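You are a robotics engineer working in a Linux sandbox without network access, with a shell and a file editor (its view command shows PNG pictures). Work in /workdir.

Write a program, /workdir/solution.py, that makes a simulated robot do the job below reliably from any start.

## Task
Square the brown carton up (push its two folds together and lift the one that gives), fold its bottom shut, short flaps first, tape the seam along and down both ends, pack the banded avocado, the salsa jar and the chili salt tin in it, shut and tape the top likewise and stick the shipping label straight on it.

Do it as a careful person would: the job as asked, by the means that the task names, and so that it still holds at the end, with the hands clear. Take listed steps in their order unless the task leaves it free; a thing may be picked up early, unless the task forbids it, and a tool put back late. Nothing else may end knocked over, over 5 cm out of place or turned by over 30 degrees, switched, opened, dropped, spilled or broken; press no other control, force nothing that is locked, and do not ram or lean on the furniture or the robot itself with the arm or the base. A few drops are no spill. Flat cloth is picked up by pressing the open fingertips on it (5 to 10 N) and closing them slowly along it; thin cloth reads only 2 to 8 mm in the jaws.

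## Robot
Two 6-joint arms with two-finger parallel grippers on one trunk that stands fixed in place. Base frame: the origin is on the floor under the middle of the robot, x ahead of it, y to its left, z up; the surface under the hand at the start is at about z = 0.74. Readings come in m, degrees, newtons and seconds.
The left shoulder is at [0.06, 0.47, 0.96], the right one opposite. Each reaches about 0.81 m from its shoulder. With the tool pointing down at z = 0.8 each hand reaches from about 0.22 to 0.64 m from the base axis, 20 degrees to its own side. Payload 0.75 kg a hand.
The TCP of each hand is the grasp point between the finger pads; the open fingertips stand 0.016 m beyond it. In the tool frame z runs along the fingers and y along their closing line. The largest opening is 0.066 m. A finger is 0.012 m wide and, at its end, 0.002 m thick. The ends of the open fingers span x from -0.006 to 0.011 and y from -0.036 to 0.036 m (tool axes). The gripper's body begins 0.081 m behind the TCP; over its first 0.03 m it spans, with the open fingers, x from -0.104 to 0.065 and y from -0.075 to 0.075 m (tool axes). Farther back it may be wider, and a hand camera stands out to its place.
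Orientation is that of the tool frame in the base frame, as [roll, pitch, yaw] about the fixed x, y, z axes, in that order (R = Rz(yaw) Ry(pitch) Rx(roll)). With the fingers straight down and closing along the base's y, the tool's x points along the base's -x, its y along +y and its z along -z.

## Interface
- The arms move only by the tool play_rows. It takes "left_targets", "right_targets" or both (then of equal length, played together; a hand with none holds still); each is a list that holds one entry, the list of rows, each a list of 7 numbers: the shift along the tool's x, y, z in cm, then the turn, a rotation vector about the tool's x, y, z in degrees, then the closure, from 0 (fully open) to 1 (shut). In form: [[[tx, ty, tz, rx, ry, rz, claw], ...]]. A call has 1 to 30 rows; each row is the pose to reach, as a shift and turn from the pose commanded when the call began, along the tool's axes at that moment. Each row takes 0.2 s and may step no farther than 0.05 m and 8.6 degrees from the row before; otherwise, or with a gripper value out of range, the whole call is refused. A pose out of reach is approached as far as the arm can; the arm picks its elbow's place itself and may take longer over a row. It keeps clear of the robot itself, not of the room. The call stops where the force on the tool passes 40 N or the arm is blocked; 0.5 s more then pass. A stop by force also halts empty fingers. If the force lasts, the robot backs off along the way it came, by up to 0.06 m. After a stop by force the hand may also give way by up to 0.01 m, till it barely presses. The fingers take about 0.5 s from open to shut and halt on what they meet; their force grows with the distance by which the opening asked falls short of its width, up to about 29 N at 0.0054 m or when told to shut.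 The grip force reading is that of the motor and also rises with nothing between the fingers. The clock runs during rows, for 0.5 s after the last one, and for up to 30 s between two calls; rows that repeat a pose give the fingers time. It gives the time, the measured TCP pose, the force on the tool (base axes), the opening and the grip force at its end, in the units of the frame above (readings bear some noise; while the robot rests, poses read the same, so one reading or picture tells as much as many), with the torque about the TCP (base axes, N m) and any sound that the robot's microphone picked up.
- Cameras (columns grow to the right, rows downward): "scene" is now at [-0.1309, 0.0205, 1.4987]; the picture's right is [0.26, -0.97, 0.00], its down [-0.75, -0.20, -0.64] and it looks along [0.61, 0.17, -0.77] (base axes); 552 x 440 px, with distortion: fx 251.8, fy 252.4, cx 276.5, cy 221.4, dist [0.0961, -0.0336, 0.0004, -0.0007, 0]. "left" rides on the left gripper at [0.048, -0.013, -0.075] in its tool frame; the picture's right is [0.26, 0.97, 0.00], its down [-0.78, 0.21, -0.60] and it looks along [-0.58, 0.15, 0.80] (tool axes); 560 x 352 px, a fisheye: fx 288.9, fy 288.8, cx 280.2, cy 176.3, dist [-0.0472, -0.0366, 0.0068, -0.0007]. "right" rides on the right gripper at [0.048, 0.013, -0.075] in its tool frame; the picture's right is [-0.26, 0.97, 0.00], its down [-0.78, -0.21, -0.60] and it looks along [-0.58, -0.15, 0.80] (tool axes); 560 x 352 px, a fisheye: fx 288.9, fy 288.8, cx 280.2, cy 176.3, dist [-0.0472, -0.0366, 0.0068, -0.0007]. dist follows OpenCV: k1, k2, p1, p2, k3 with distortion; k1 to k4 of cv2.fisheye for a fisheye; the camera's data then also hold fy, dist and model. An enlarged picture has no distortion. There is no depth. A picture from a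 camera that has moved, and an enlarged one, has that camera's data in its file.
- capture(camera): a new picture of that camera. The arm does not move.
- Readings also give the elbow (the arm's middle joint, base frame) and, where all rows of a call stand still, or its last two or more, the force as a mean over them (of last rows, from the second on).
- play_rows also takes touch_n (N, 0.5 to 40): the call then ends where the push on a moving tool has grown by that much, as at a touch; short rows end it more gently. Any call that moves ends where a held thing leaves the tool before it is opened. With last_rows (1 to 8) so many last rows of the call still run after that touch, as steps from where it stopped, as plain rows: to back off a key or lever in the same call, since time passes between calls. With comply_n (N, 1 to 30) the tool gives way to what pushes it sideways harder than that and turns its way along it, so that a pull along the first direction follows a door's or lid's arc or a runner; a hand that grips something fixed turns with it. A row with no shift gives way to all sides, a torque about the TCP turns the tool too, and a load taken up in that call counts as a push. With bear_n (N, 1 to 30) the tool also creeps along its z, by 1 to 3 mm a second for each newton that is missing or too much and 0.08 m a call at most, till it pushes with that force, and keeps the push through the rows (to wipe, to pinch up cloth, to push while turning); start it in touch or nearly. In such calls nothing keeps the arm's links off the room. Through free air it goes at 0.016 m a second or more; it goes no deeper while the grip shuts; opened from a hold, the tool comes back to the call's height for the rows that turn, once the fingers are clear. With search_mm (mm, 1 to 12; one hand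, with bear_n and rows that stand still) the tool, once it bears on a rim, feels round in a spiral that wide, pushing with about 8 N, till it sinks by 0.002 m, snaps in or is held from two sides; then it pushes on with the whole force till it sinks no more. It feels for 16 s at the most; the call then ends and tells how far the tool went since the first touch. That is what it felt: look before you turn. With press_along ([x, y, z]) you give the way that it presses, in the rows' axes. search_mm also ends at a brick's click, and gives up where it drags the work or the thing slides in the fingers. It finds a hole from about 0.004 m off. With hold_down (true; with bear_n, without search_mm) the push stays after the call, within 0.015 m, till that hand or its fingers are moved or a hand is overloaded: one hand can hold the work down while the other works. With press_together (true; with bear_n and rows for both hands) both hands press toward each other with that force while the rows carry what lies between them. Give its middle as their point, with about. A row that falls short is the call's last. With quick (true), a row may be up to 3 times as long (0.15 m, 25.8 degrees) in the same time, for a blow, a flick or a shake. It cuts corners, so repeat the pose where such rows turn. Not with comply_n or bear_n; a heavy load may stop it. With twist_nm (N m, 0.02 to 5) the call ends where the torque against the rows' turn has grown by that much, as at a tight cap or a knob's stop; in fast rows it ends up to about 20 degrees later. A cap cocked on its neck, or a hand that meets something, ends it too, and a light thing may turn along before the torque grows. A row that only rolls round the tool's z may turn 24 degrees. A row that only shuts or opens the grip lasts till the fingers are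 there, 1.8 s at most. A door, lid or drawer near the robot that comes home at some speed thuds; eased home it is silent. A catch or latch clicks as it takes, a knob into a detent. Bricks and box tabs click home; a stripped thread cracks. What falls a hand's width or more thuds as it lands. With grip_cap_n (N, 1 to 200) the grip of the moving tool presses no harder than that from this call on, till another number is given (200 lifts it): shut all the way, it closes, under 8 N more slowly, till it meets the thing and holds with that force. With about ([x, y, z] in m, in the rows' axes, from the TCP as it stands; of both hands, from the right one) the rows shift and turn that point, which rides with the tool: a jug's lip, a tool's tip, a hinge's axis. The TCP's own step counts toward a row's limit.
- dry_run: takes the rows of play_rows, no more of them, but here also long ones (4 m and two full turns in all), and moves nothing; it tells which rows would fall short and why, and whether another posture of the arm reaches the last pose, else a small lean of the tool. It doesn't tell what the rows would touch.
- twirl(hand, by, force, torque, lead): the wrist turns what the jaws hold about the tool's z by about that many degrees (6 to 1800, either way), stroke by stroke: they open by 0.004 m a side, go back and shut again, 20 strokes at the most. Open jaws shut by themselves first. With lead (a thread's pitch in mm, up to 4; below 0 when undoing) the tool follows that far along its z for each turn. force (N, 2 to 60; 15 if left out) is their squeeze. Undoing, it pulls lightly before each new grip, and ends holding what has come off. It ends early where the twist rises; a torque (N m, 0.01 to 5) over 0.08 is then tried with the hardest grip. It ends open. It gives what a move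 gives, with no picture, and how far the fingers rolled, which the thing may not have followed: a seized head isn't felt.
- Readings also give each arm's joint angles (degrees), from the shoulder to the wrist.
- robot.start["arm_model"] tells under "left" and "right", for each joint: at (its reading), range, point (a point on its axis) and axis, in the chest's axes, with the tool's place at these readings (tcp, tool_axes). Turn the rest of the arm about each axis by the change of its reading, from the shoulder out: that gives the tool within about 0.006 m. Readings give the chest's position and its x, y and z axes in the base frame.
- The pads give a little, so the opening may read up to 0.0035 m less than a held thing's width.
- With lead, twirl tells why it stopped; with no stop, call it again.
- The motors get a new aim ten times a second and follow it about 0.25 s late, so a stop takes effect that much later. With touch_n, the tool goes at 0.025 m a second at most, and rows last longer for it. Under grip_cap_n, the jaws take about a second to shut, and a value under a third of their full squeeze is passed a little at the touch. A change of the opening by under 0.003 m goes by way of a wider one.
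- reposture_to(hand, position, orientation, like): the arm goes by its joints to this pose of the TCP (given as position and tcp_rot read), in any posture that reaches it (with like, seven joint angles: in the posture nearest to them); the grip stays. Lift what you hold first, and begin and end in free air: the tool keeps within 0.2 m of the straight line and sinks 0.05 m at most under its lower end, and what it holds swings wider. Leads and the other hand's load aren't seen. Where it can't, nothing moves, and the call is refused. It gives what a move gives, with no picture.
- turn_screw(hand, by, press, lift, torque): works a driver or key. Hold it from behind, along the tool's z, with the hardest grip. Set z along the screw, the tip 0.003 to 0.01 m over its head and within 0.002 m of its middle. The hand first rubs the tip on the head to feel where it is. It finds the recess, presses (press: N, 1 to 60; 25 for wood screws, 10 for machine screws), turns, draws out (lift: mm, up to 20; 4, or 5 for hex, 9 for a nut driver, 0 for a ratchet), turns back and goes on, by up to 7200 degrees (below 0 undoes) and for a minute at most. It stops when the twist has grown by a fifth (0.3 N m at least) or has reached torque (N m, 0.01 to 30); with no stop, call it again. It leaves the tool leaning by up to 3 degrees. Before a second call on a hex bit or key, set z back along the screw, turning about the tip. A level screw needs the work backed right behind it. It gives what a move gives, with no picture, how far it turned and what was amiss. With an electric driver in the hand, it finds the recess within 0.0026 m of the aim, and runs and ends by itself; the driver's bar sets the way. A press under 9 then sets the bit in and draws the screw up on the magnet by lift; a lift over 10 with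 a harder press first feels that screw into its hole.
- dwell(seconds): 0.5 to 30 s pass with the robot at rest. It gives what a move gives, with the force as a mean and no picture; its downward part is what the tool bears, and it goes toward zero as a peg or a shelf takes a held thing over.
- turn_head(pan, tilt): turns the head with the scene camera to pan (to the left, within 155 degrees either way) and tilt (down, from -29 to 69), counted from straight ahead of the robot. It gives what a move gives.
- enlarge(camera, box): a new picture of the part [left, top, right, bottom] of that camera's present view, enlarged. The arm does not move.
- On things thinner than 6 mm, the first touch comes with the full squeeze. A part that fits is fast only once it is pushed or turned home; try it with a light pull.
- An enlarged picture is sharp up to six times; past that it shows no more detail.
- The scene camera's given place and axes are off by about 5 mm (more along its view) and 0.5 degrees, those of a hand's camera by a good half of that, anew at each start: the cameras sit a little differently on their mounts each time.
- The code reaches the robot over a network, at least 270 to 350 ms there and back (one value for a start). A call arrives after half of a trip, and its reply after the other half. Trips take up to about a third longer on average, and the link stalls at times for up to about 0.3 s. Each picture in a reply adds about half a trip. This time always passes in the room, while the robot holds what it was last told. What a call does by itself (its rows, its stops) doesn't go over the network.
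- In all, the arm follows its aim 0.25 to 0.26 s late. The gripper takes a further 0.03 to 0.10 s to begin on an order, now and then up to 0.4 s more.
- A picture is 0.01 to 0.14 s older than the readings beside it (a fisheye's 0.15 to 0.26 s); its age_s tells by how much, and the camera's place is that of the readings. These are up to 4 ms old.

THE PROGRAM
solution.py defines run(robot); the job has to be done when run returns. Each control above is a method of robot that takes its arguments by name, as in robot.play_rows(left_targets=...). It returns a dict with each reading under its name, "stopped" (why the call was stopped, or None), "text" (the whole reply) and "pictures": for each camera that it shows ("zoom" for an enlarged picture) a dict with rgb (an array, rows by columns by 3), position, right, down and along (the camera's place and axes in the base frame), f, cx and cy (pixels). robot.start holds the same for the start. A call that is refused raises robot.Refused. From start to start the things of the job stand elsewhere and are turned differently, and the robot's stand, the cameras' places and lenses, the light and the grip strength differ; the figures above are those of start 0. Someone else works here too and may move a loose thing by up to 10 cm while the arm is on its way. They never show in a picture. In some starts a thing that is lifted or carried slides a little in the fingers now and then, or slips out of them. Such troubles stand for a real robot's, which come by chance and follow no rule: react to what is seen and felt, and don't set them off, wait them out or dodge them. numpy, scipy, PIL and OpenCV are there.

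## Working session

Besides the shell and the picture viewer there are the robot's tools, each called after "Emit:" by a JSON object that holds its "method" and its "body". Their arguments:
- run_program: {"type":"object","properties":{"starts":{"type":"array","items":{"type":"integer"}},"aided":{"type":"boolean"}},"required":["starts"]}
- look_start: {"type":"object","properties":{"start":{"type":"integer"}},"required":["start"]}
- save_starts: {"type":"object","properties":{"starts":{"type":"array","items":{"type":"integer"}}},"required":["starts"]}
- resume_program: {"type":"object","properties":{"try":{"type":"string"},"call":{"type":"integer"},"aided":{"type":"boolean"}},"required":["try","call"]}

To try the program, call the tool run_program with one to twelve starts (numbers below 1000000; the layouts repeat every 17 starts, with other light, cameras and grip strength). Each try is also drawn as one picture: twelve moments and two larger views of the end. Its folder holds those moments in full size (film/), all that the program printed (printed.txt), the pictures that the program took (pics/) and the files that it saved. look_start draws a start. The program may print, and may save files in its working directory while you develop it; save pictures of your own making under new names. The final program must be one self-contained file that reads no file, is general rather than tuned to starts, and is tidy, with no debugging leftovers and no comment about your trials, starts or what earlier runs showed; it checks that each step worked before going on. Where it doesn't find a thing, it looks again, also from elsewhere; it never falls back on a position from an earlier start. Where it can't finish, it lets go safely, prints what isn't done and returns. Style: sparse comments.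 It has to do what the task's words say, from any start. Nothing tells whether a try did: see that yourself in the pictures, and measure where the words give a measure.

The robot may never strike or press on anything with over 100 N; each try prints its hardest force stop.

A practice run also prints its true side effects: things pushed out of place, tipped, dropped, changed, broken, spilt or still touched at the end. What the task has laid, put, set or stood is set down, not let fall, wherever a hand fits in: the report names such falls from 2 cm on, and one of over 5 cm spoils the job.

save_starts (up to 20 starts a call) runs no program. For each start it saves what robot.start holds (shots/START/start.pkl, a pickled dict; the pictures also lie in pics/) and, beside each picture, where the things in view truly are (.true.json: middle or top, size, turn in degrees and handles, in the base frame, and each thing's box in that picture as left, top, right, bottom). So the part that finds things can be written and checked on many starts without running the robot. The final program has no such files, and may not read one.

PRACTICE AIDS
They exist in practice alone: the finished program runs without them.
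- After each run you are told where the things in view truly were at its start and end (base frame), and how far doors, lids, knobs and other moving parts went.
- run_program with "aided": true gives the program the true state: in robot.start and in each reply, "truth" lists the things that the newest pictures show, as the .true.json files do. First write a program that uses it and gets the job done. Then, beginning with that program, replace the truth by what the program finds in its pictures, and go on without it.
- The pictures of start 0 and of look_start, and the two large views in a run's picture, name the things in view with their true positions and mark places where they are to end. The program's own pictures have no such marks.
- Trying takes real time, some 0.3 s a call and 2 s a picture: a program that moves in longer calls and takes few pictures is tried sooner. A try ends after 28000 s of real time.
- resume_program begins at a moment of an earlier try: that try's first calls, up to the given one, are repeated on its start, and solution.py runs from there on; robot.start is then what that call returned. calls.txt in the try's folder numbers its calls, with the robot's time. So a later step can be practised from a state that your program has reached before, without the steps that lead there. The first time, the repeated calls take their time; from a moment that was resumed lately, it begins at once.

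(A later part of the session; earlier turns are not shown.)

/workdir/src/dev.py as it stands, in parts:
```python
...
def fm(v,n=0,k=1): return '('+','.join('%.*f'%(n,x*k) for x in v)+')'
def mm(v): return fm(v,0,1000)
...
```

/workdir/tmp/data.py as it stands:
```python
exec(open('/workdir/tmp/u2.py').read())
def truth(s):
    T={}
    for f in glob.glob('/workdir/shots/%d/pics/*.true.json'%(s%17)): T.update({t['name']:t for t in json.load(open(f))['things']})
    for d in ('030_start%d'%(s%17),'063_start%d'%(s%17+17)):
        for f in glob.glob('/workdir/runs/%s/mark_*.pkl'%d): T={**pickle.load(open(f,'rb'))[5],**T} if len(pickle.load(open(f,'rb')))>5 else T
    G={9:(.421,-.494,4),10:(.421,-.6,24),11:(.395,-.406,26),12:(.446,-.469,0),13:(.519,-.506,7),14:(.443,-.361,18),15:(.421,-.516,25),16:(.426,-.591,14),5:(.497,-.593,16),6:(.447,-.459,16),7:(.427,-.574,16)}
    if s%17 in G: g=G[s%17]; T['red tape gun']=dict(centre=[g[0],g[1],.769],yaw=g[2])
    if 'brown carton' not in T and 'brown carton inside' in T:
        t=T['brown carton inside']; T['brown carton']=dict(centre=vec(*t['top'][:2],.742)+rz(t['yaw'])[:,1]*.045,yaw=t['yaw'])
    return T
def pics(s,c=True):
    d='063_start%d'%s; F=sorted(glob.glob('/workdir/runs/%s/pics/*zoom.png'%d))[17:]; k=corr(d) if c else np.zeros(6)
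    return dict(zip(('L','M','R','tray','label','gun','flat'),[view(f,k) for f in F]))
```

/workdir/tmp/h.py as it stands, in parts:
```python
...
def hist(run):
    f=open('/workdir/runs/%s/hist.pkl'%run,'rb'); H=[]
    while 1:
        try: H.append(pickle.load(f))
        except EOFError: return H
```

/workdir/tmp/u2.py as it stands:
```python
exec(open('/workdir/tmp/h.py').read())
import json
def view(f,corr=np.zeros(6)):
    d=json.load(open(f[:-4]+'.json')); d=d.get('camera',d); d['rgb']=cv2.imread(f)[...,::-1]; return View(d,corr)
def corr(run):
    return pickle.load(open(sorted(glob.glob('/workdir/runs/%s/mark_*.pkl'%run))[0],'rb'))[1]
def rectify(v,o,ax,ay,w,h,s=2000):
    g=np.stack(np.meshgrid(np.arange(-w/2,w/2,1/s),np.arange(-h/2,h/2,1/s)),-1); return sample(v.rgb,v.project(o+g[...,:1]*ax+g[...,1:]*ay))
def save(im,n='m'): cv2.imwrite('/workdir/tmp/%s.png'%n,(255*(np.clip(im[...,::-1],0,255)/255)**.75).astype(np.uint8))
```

```bash
cd /workdir; for s in 2 3 4 6; do echo "=== $s"; grep -v '^  look' runs/077_start$s/log.txt | cut -c1-200; done
```

```text
=== 2
[array([ 0.5, -0. , -0.2,  0.1, -1.2,  0. ]), array([-0.2,  0.1, -0.3, -0.3,  1.7, -1.9])] [ 0.2072  0.0529 -0.5035 -0.0052  0.0013  0.0014] -0.7323529411764707
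MARK cal call 56 t 57 15:54:14
  plan -1 (370,-190,750) -0.03
  pinch 21.6 r(436,-446,757)e(2,-0,-1)F(-4,0,3) C(379,-45,742) y-72 t0 w=2
  release r(402,-640,757)e(3,-2,3)F(-1,1,-1) C(379,-45,742) y-72 t0
  plan 12 (402,-113,750) 0
  feel True l(347,62,743)e(-0,0,0)F(5,-6,-6) C(379,-45,742) y-72 t0 w=2
  feel True r(458,-291,745)e(1,-2,1)F(9,2,-5) C(379,-45,742) y-72 t0 w=2
  feel True r(451,-270,745)e(0,-0,0)F(-4,-4,5) C(375,-35,742) y-72 t0 w=2
  lift8 l(344,72,743)e(-2,7,0)F(0,2,18) r(445,-263,763)e(-5,5,-1)F(11,-9,-7) C(372,-28,747) y-73 t3 w=2
  lift34 l(347,69,744)e(1,5,1)F(-9,17,0) r(440,-240,826)e(-3,6,2)F(3,-10,0) C(376,-31,743) y-72 t1 w=38
  lift90 l(354,26,775)e(-3,-3,-1)F(7,-6,-6) r(413,-167,881)e(-8,6,-4)F(-6,-6,5) C(385,-82,742) y-72 t0 w=97
  overbend l(292,470,1064)e(-3,0,2)F(2,0,0) r(436,-224,935)e(-1,1,-0)F(2,1,-5) C(382,-71,742) y-71 t0 w=76
  open_flat True
  carton (338,-103,814) y-72.6 s-14.4 (-1,1,2,0) 0.58  | w=76
MARK square_up call 122 t 199 15:55:58
  release r(447,-100,941)e(1,-2,1)F(3,2,-2) C(359,-202,861) y-29 t90 w=70
  carton (416,-157,912) y-29.2 s-20.1 (-1,-0,-1,-1) 0.61 err(3,-2) y-0.1 |  w=70
MARK turn_bottom_up call 134 t 229 15:56:18
  start_short_flap l(291,471,1064)e(-4,1,2)F(0,0,-1) r(507,-208,1032)e(1,1,2)F(-8,-8,-4) C(358,-195,861) y-29 t90 rb=14 w=76
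  carton (411,-145,912) y-29.6 s-14.4 (14,-2,-2,-1) 0.60 err(3,-3) y-0.2 |  rb=14 w=76
  start_short_flap l(290,471,1064)e(-4,1,2)F(0,-0,0) r(324,-91,1029)e(3,1,-1)F(3,2,-4) C(352,-206,861) y-37 t90 lb=23 w=83 rb=14
  carton (403,-157,912) y-37.1 s-6.6 (14,-1,20,-3) 0.60 err(2,-3) y+0.3 |  rb=14 w=83 lb=23
  fold_short_flaps l(315,-89,1011)e(1,-2,-1)F(1,-2,-5) r(385,-184,899)e(0,-3,-2)F(8,6,1) C(337,-217,861) y-43 t90 rb=104 lb=62 w=92 ft=3
  fold_long_flap l(390,-132,982)e(18,9,31)F(2,5,24) r(386,-185,900)e(1,-4,-1)F(4,1,0) C(323,-230,859) y-42 t90 rb=102 kb=12 lb=62 w=87 ft=15 kt=-13
  carton (380,-186,912) y-42.1 s-2.6 (86,27,86,-7) 0.49 err(13,-6) y-0.3 |  rb=62 w=87 lb=62 ft=4
  fold_short_flaps l(298,-110,1009)e(1,-0,-3)F(1,-3,-6) r(360,-211,899)e(-0,-2,-2)F(5,5,2) C(311,-234,861) y-42 t90 rb=104 lb=66 w=88 ft=7 kt=-2
  fold_long_flap l(351,-163,976)e(4,0,25)F(6,-5,25) r(359,-210,901)e(-1,-2,-0)F(2,1,0) C(305,-241,860) y-42 t90 rb=102 kb=13 lb=66 w=87 ft=14 kt=-9
  carton (373,-189,912) y-42.4 s-2.9 (86,58,86,-6) 0.47 err(12,-6) y-0.6 |  rb=62 w=87 lb=66 ft=4
   #217 stopped in row 18 (right hand): the force on the tool passed its limit at 40 N (the readings are from after the stop); the commanded pose is now the m
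  fold_long_flap l(292,471,1059)e(-2,1,-3)F(-0,-0,-0) r(383,-178,984)e(0,0,0)F(1,2,2) C(345,-189,861) y-41 t90 rb=62 lb=66 w=87 kt=5
  carton (393,-140,912) y-41.9 s-7.2 (86,62,86,47) 0.37  |  rb=62 w=87 lb=66
  carton (461,-199,912) y-23.8 s-7.0 (86,72,86,47) 0.38  |  rb=62 w=87 lb=66
  carton (466,-185,912) y-32.6 s-2.2 (86,65,86,41) 0.28  |  rb=62 w=87 lb=66
FAILED fold_bottom Failed('the carton was not found') 
 l(292,471,1059)e(-2,1,-3)F(1,-0,0) r(293,-469,1065)e(-1,1,3)F(1,-0,-4) C(344,-190,861) y-41 t90 rb=62 w=87 lb=66
=== 3
[array([-0.8, -0.4,  0.8,  1.6, -1.5,  2.5]), array([-1.5, -0.2, -0.3,  3.9, -0.3, -2. ])] [ 0.0335  0.0795 -0.0206 -0.0026  0.0002 -0.0036] -0.6864705882352942
MARK cal call 56 t 59 15:54:16
  plan 10 (380,-70,750) -0.03
  feel True r(431,-77,753)e(-0,-0,-0)F(0,0,10) C(422,-7,742) y-86 t0 w=2
  stroke l(244,451,1024)e(-2,1,0)F(-0,-0,-0) r(379,-72,753)e(-0,0,-0)F(6,9,1) C(375,-2,742) y-87 t0 w=2
  plan 8 (381,-73,750) -0.03
  feel True l(343,109,741)e(1,-0,0)F(7,-6,-4) C(373,-4,742) y-87 t0 w=2
  feel True r(360,-258,746)e(-1,0,0)F(7,2,-6) C(373,-4,742) y-87 t0 w=2
   #94 stopped in row 4 (right hand): the force on the tool passed its limit at 40 N (the readings are from after the stop); the commanded pose is now the me
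  feel True r(361,-247,746)e(-3,4,0)F(-0,-1,-4) C(373,-4,742) y-87 t0 w=2
  lift8 l(350,119,742)e(9,8,1)F(5,1,-7) r(360,-217,772)e(-3,9,7)F(7,-4,-8) C(382,12,748) y-89 t3 w=2
  lift34 l(358,110,756)e(17,-1,15)F(-1,11,-8) r(362,-200,832)e(-0,4,8)F(-1,-11,-1) C(388,2,750) y-90 t5 w=42
  lift90 l(350,58,801)e(7,-15,27)F(8,-6,-8) r(353,-124,887)e(-5,4,1)F(-5,-7,2) C(378,-47,773) y-91 t18 w=112
  overbend l(286,473,1065)e(-9,4,3)F(2,-0,1) r(361,-182,941)e(-0,-0,6)F(0,0,-5) C(378,-21,742) y-92 t0 w=75
  open_flat True
  carton (328,-37,814) y-91.8 s-15.3 (2,1,-1,-1) 0.61  | w=75
MARK square_up call 109 t 174 15:55:33
  release r(446,-99,948)e(0,-1,8)F(10,10,3) C(342,-197,861) y-28 t90 w=69
  carton (402,-149,912) y-28.3 s-21.3 (0,1,-2,-1) 0.61 err(6,1) y+0.2 |  w=69
MARK turn_bottom_up call 121 t 206 15:55:58
  start_short_flap l(285,474,1065)e(-10,5,3)F(1,2,1) r(494,-199,1025)e(1,1,-4)F(-8,-7,-4) C(348,-189,861) y-33 t90 rb=18 kb=-2 w=79
  carton (401,-136,912) y-32.4 s-12.0 (17,-4,0,-0) 0.59  |  rb=18 w=79 kb=-2
  start_short_flap l(285,474,1065)e(-10,5,3)F(0,1,-0) r(312,-81,1029)e(-1,-2,-0)F(1,-0,-5) C(350,-196,861) y-35 t90 lb=20 kb=-2 w=82 rb=18
  carton (404,-142,912) y-34.5 s-9.7 (18,-2,19,-4) 0.61 err(5,2) y+0.5 |  rb=18 w=82 lb=20 kb=-2
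  fold_short_flaps l(312,-79,1014)e(0,-3,1)F(-0,-1,-5) r(388,-170,901)e(2,-3,-0)F(8,6,2) C(337,-209,861) y-40 t90 rb=101 lb=74 kb=-2 w=92 ft=4
  fold_long_flap l(386,-124,979)e(12,5,27)F(-2,10,21) r(389,-172,902)e(2,-6,1)F(6,3,2) C(323,-221,860) y-39 t90 kb=19 rb=100 lb=72 w=87 ft=14 kt=-11
  carton (392,-160,912) y-31.5 s-9.3 (86,37,86,-8) 0.46 err(28,11) y+9.0 |  rb=76 w=89 lb=58 kb=7 ft=3
   #173 stopped in row 19 (right hand): the force on the tool passed its limit at 40 N (the readings are from after the stop); the commanded pose is now the m
  fold_long_flap l(292,470,1058)e(-2,-0,-4)F(-1,-1,-1) r(399,-148,976)e(0,0,0)F(1,0,3) C(343,-189,860) y-39 t90 fb=4 rb=60 kb=5 lb=57 w=90 ft=-12 kt=7
  carton (412,-125,912) y-31.0 s-7.1 (86,37,86,49) 0.36  |  rb=60 w=89 lb=56 ft=-8 kb=5
  carton (402,-119,912) y-29.8 s-13.7 (86,31,86,51) 0.35  |  rb=60 w=89 lb=56 ft=-8 kb=5
  carton (436,-135,912) y-31.8 s-6.1 (86,40,86,57) 0.32  |  rb=60 w=89 lb=56 ft=-8 kb=5
FAILED fold_bottom Failed('the carton was not found') 
 l(292,470,1058)e(-2,-0,-4)F(-0,-1,-1) r(293,-470,1065)e(-1,-0,3)F(0,0,-5) C(337,-189,861) y-38 t90 rb=60 w=89 lb=56 ft=-8 kb=5
=== 4
[array([ 0.3,  0.3, -0.4, -0.8,  1.8, -0.5]), array([ 1.3,  0.3,  0.1, -3.8,  1.2, -1.6])] [ 0.1094  0.2797  0.3006 -0.0036 -0.0019 -0.0008] -0.87
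MARK cal call 56 t 56 15:54:14
  plan 12 (410,-240,750) 0.03
  feel True r(445,-268,752)e(-1,1,-0)F(1,1,12) C(422,-201,742) y-65 t0 w=2
  stroke l(245,451,1023)e(-1,1,-0)F(1,-0,-1) r(408,-239,753)e(-0,0,0)F(5,3,0) C(384,-174,742) y-62 t0 w=2
  plan 9 (410,-230,750) 0
  feel True r(411,-239,752)e(-0,1,0)F(1,-0,12) C(383,-175,742) y-63 t0 w=2
  stroke l(245,451,1024)e(-1,1,-0)F(0,0,0) r(408,-227,753)e(-1,-0,1)F(-3,-2,1) C(381,-163,742) y-62 t0 w=2
  plan 12 (409,-227,750) 0
  feel True l(322,-65,742)e(-1,-1,-0)F(5,-10,-1) C(380,-163,742) y-62 t0 w=2
  feel True r(495,-389,743)e(0,1,1)F(14,-1,-2) C(380,-163,742) y-62 t0 w=2
  feel True r(483,-373,743)e(-3,-2,0)F(-13,-5,9) C(375,-154,742) y-62 t0 w=2
  lift8 l(319,-59,742)e(-2,4,0)F(1,-1,22) r(481,-366,759)e(-4,4,-3)F(16,-10,-5) C(373,-150,742) y-62 t0 w=9
  lift34 l(319,-59,742)e(-2,4,0)F(-11,22,4) r(472,-345,821)e(-2,4,0)F(14,-10,0) C(375,-151,742) y-61 t0 w=36
  lift90 l(338,-95,767)e(-0,1,-8)F(6,-14,-7) r(432,-273,879)e(-6,9,-3)F(13,0,0) C(395,-192,742) y-61 t0 w=97
  overbend l(293,469,1062)e(-1,-1,-1)F(4,-1,2) r(464,-331,931)e(0,-0,-2)F(-0,0,-6) C(391,-182,742) y-61 t0 w=76
  open_flat True
  carton (347,-222,814) y-61.1 s-13.5 (-3,-1,0,1) 0.53  | w=76
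MARK square_up call 128 t 190 15:55:48
  release r(446,-100,943)e(-0,-2,3)F(2,1,1) C(373,-211,861) y-29 t90 w=72
  carton (422,-165,912) y-28.6 s-17.0 (1,-1,-4,3) 0.60 err(-2,-4) y+0.5 |  w=72
MARK turn_bottom_up call 140 t 219 15:56:08
  start_short_flap l(292,469,1062)e(-2,-1,-1)F(1,0,-1) r(512,-217,1026)e(-0,-1,-3)F(-0,-0,-3) C(372,-205,861) y-30 t90 rb=15 w=77
  carton (426,-158,912) y-29.7 s-12.1 (19,-1,-6,-1) 0.61 err(5,-5) y+0.7 |  rb=15 w=77
  start_short_flap l(292,469,1062)e(-3,-1,-1)F(0,0,0) r(337,-106,1029)e(1,-1,-1)F(-0,0,-6) C(368,-214,861) y-36 t90 lb=22 w=83 rb=15
  carton (421,-166,912) y-35.6 s-6.2 (19,-1,14,-3) 0.61 err(4,-5) y+0.4 |  rb=15 lb=22 w=83
  fold_short_flaps l(331,-100,1010)e(1,-0,-3)F(1,-2,-5) r(407,-195,903)e(4,-4,2)F(8,4,3) C(349,-226,861) y-44 t90 rb=98 w=91 lb=61 ft=3
  fold_long_flap l(409,-137,938)e(20,13,-13)F(5,1,5) r(405,-194,903)e(1,-3,2)F(2,0,2) C(344,-263,861) y-30 t90 kb=5 rb=96 w=87 lb=60 kt=-2 ft=3
  carton (451,-148,912) y-45.9 s-4.3 (86,54,86,-2) 0.33 err(77,71) y-22.7 |  rb=58 lb=60 w=87
  carton (382,-228,912) y-23.2 s1.6 (86,49,86,-2) 0.40 err(9,-9) y-0.0 |  rb=58 lb=60 w=87
   #189 stopped in row 17 (right hand): the force on the tool passed its limit at 40 N (the readings are from after the stop); the commanded pose is now the m
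  fold_long_flap l(292,470,1058)e(-2,-0,-4)F(-3,0,-2) r(399,-225,982)e(0,0,0)F(2,1,3) C(374,-235,861) y-26 t90 fb=5 rb=58 lb=61 w=90 ft=-8 kt=8
  carton (411,-177,912) y-24.6 s0.9 (86,48,86,33) 0.43 err(13,-6) y+1.3 |  rb=58 lb=61 w=86 ft=-8
MARK fold_bottom call 194 t 356 15:57:39
  pinch 21.7 r(396,-579,759)e(4,0,1)F(-3,2,5) C(363,-233,861) y-26 t90 ft=-8
  gunfit 0.64 goal (455,-357,898) est (454,-355,900) true (465,-355,899) dR (-0,1,2) grip (-50,-16,8) F (-0,0,-0) g21.7 C(363,-233,861) y-26 t90 rb=58 w=86 lb=61 ft=-8
  sight_gun True
   #216 stopped in row 10 (left hand): the force on the tool passed its limit at 44 N (the readings are from after the stop); the commanded pose is now the me
  hold_flaps_shut l(349,-159,955)e(0,0,0)F(-2,6,0) r(461,-389,1071)e(-3,2,-1)F(1,1,-2) C(371,-238,861) y-26 t90 lb=61 kb=5 w=90 rb=58 ft=-4
   t goal (140,-0,-50) est (133,-0,-48) true (139,10,-50) dR (3,1,1) grip (-49,-20,7) F (-21,-2,-9) g21.7 C(370,-238,861) y-26 t90 lb=61 kb=3 w=89 rb=58 kt=5
   t goal (116,0,-36) est (67,16,-34) true (73,17,-38) dR (-3,-1,1) grip (-49,-21,6) F (24,6,1) g21.7 C(334,-224,861) y-26 t90 lb=60 rb=58 w=87 kt=5
   t goal (83,-0,20) est (78,-0,16) true (85,-1,13) dR (-4,-1,1) grip (-49,-20,6) F (22,4,5) g21.7 C(334,-223,861) y-26 t90 lb=60 rb=58 w=87 kt=5
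   t goal (-10,0,12) est (-16,-8,-1) true (-8,-4,-4) dR (-2,-0,1) grip (-51,-21,7) F (13,7,1) g21.7 C(268,-187,861) y-23 t90 rb=58 w=87 lb=60 ft=-4 kt=5
   t goal (-74,0,12) est (-50,-11,11) true (-36,-6,14) dR (-1,0,2) grip (-53,-23,7) F (9,-3,7) g21.7 C(268,-132,878) y5 t91 fb=-2 w=86 rb=58 lb=60 kt=5
   t goal (-118,-0,-12) est (-84,3,30) true (-63,4,57) dR (-3,-1,8) grip (-58,-20,7) F (8,2,17) g23.8 C(270,-125,872) y5 t91 w=86 lb=59 fb=-2 kb=-2 rb=58 ft=-6 kt=6
   t goal (-116,-0,-58) est (-65,-6,-14) true (-42,-34,47) dR (-21,-10,14) grip (-60,-22,4) F (9,-1,15) g30.4 C(266,-148,874) y-9 t85 lb=59 w=90 fb=-2 rb=74 ft=-4 kt=6
   t goal (-116,-0,-62) est (-62,-4,-35) true (-17,-33,-4) dR (-16,-9,12) grip (-61,-23,4) F (2,-0,-0) g26.9 C(275,-152,860) y-8 t79 w=94 kb=-2 rb=64 lb=59 fb=-6 ft=-9 kt=6
   t goal (-151,-0,40) est (-124,1,58) true (-92,5,61) dR (3,-1,7) grip (-62,-21,6) F (6,-0,-5) g22.7 C(260,-121,894) y5 t97 w=85 ft=-7 fb=-3 rb=58 kt=6 kb=-3 lb=59
  run_tape False
  release r(400,-577,760)e(-0,2,1)F(-3,2,-5) C(281,-148,861) y-18 t90 ft=-7
  tape_shows False
  carton (438,-130,912) y-18.7 s-0.5 (86,48,86,26) 0.34  |  fb=-2 rb=58 w=86 lb=59 ft=-7
  carton (398,-113,912) y-20.3 s4.5 (86,42,86,27) 0.37  |  fb=-2 rb=58 w=86 lb=59 ft=-7
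  carton (500,-147,912) y-20.0 s-0.3 (86,49,86,21) 0.36  |  fb=-2 rb=58 w=86 lb=59 ft=-7
FAILED tape_bottom Failed('the carton was not found') 
 l(286,472,1061)e(-8,3,-2)F(2,0,-0) r(289,-470,1063)e(-5,-0,1)F(1,-0,-4) C(281,-148,861) y-18 t90 fb=-2 rb=58 w=86 lb=59 ft=-7
=== 6
[array([ 0.1,  0. ,  0.3, -0.1, -0.8, -0.8]), array([-0.9, -0.1, -0.1,  2.3,  0.2,  0.4])] [ 0.0076 -0.0058  0.2123 -0.0015  0.0018  0.0024] -0.778235294117647
MARK cal call 56 t 59 15:54:16
  plan 10 (370,-179,750) 0
  feel True l(426,-3,741)e(1,-0,0)F(12,-12,-1) C(390,-112,742) y-107 t0 w=2
  feel True r(317,-355,745)e(1,-0,0)F(6,-1,-5) C(390,-112,742) y-107 t0 w=2
   #81 stopped in row 3 (right hand): the force on the tool passed its limit at 45 N (the readings are from after the stop); the commanded pose is now the me
  feel True r(320,-348,746)e(-0,3,1)F(-1,0,-4) C(390,-112,742) y-107 t0 w=2
  lift8 l(428,-3,744)e(2,-1,3)F(9,-10,-6) r(324,-322,771)e(-1,14,6)F(5,-0,-8) C(393,-102,742) y-108 t0 w=2
  lift34 l(412,-35,774)e(-14,-32,33)F(5,-5,-6) r(331,-303,828)e(-0,13,4)F(0,0,-7) C(393,-102,742) y-108 t0 w=2
  lift90 l(403,-65,814)e(-12,-28,39)F(10,-12,-4) r(350,-239,885)e(-4,4,-1)F(-5,-4,1) C(393,-102,742) y-108 t0 w=2
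  overbend l(282,476,1061)e(-13,8,-1)F(4,0,2) r(340,-295,939)e(2,-0,4)F(1,2,-6) C(393,-102,742) y-108 t0 w=2
  open_flat True
  carton (333,-101,814) y-108.6 s-12.1 (3,3,2,3) 0.28  | w=2
  carton (368,-28,814) y-106.1 s-2.4 (1,9,-3,2) 0.35  | w=2
  carton (322,-13,814) y-107.0 s-2.8 (0,3,-0,-2) 0.27  | w=2
FAILED square_up Failed('the carton was not found') 
 l(282,477,1061)e(-13,8,-1)F(3,0,1) r(294,-472,1066)e(-1,-2,3)F(1,-1,-4) C(393,-102,742) y-108 t0 w=2
```

```bash
cd /workdir; cat > tmp/r1.py <<'E'
exec(open('/workdir/tmp/data.py').read())
for run,n in(('077_start3',94),('077_start6',81)):
  for name,args,r,A,c in hist(run):
    if n-3<=c<=n+1: print(c,list(args),mm(r['left_position']),fm(r['left_contact_force']),mm(r['right_position']),fm(r['right_contact_force']),r['stopped'] and r['text'][:400].split('\n')[0])
  q=A['right'][0]
E
python3 tmp/r1.py; grep -h look runs/077_start*/log.txt | awk '{print}' | cut -c1-80 | head -50
```

```text
91 ['right_targets'] (335,109,756) (4,-4,-3) (350,-265,755) (7,2,-6) None
92 ['left_targets'] (335,110,756) (2,-2,24) (349,-265,754) (7,2,-4) None
93 ['right_targets'] (335,110,756) (3,-4,21) (351,-261,754) (-12,-12,18) None
94 ['right_targets'] (335,109,756) (-0,1,3) (354,-257,754) (0,2,-0) time_s: 138.0
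95 ['right_targets'] (335,109,756) (-0,0,3) (351,-254,754) (-0,-1,-4) None
78 ['right_targets'] (426,1,759) (6,-6,-2) (310,-361,756) (6,-1,-5) None
79 ['left_targets'] (426,1,759) (0,0,25) (310,-361,756) (6,0,-4) None
80 ['right_targets'] (426,1,759) (-0,-0,24) (313,-360,756) (-20,-17,29) None
81 ['right_targets'] (426,1,759) (-4,5,4) (314,-358,756) (1,0,-1) time_s: 109.9
82 ['right_targets'] (426,1,759) (-5,4,1) (314,-355,758) (-1,0,-4) None
  look tray (405,210,753) y84 0.57 err(2,-2) y-1
  look tin (436,163,777) y0 0.87 err(3,-1) y+0
  look avocado (370,214,772) y-97 0.75 err(4,1) y-2
  look jar (443,252,811) y0 0.86 err(2,-1) y+0
  look label (561,143,815) y-19 0.72 err(3,-2) y-1
  look tape gun (473,-420,769) y11 0.77 err(1,1) y-1
  look flat carton (402,-113,750) y-73 0.82 err(2,-2) y-1
  look flat carton (402,-113,750) y-73 0.82 err(2,-2) y-1
  look tape gun (473,-420,769) y11 0.77 err(1,1) y-1
  look tape gun (473,-420,769) y11 0.76 err(1,1) y-1
  look flat carton (402,-113,750) y-73 0.82 err(2,-2) y-1
  look flat carton (402,-113,750) y-73 0.83 err(2,-2) y-1
  look tray (429,222,753) y173 0.54 err(2,2) y+0
  look tin (478,250,777) y0 0.85 err(3,1) y+0
  look avocado (428,187,772) y-3 0.73 err(3,2) y+4
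  look jar (387,260,811) y0 0.84 err(1,1) y+0
  look label (616,236,815) y-4 0.69 err(2,1) y+0
  look tape gun (498,-366,769) y11 0.76 err(7,4) y+0
  look flat carton (431,-77,750) y-86 0.80 err(5,1) y+0
  look flat carton (431,-77,750) y-86 0.80 err(5,1) y+0
  look flat carton (381,-73,750) y-87 0.81 err(4,1) y-0
  look flat carton (381,-73,750) y-87 0.81 err(4,1) y-0
  look tray (388,156,753) y86 0.48 err(-4,-4) y+0
  look tin (418,110,777) y0 0.86 err(-5,-2) y+0
  look avocado (353,158,772) y-98 0.71 err(-3,-3) y-4
  look jar (423,199,811) y0 0.84 err(-6,-3) y+0
  look label (546,33,815) y8 0.71 err(-5,-3) y-0
  look tape gun (434,-557,769) y7 0.70 err(-2,-1) y-1
  look flat carton (447,-267,750) y-65 0.88 err(-4,-3) y-0
  look flat carton (446,-268,750) y-65 0.88 err(-5,-4) y-0
  look flat carton (411,-240,750) y-63 0.88 err(-4,-3) y+0
  look flat carton (409,-227,750) y-62 0.88 err(-4,-2) y-0
  look flat carton (408,-228,750) y-62 0.79 err(-5,-3) y-0
  look tape gun (434,-557,769) y7 0.68 err(-2,-1) y-1
  look tape gun (434,-557,769) y7 0.68 err(-2,-1) y-1
  look tray (370,132,753) y83 0.53 err(1,-1) y+0
  look tin (397,85,777) y0 0.87 err(-1,-0) y+0
  look avocado (334,136,772) y-101 0.72 err(0,1) y-4
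  look jar (406,173,811) y0 0.85 err(-2,-1) y+0
  look label (536,163,815) y-25 0.71 err(-1,0) y-0
  look tape gun (450,-454,769) y15 0.70 err(3,5) y-1
  look flat carton (370,-179,750) y-107 0.81 err(1,0) y-0
  look flat carton (370,-179,750) y-107 0.81 err(1,0) y-0
  look flat carton (371,-179,750) y-107 0.81 err(2,0) y+0
```

```bash
cd /workdir && wc -l src/* dev/* && cat mk.sh
```

```text
   466 src/10_core.py
    59 src/20_camera.py
   101 src/30_calib.py
   117 src/40_sight.py
   122 src/45_carton.py
   106 src/50_scene.py
   174 src/55_square.py
   135 src/60_flaps.py
   197 src/65_tape.py
   100 src/70_flip.py
   149 src/75_goods.py
    67 src/80_label.py
    43 src/90_job.py
    77 src/dev.py
    47 dev/aid.py
    30 dev/box0.py
    10 dev/gun0.py
   208 dev/lib0.py
    13 dev/p1.py
    23 dev/p2.py
    18 dev/p3.py
     1 dev/t.py
  2263 total
#!/bin/bash
cd /workdir; cat src/[0-9]*.py src/dev.py dev/aid.py > tmp/sol.py; cat tmp/sol.py ${1:-dev/t.py} > solution.py; python3 -m py_compile solution.py && python3 -m pyflakes solution.py 2>/dev/null | grep -v redefinition | head
```

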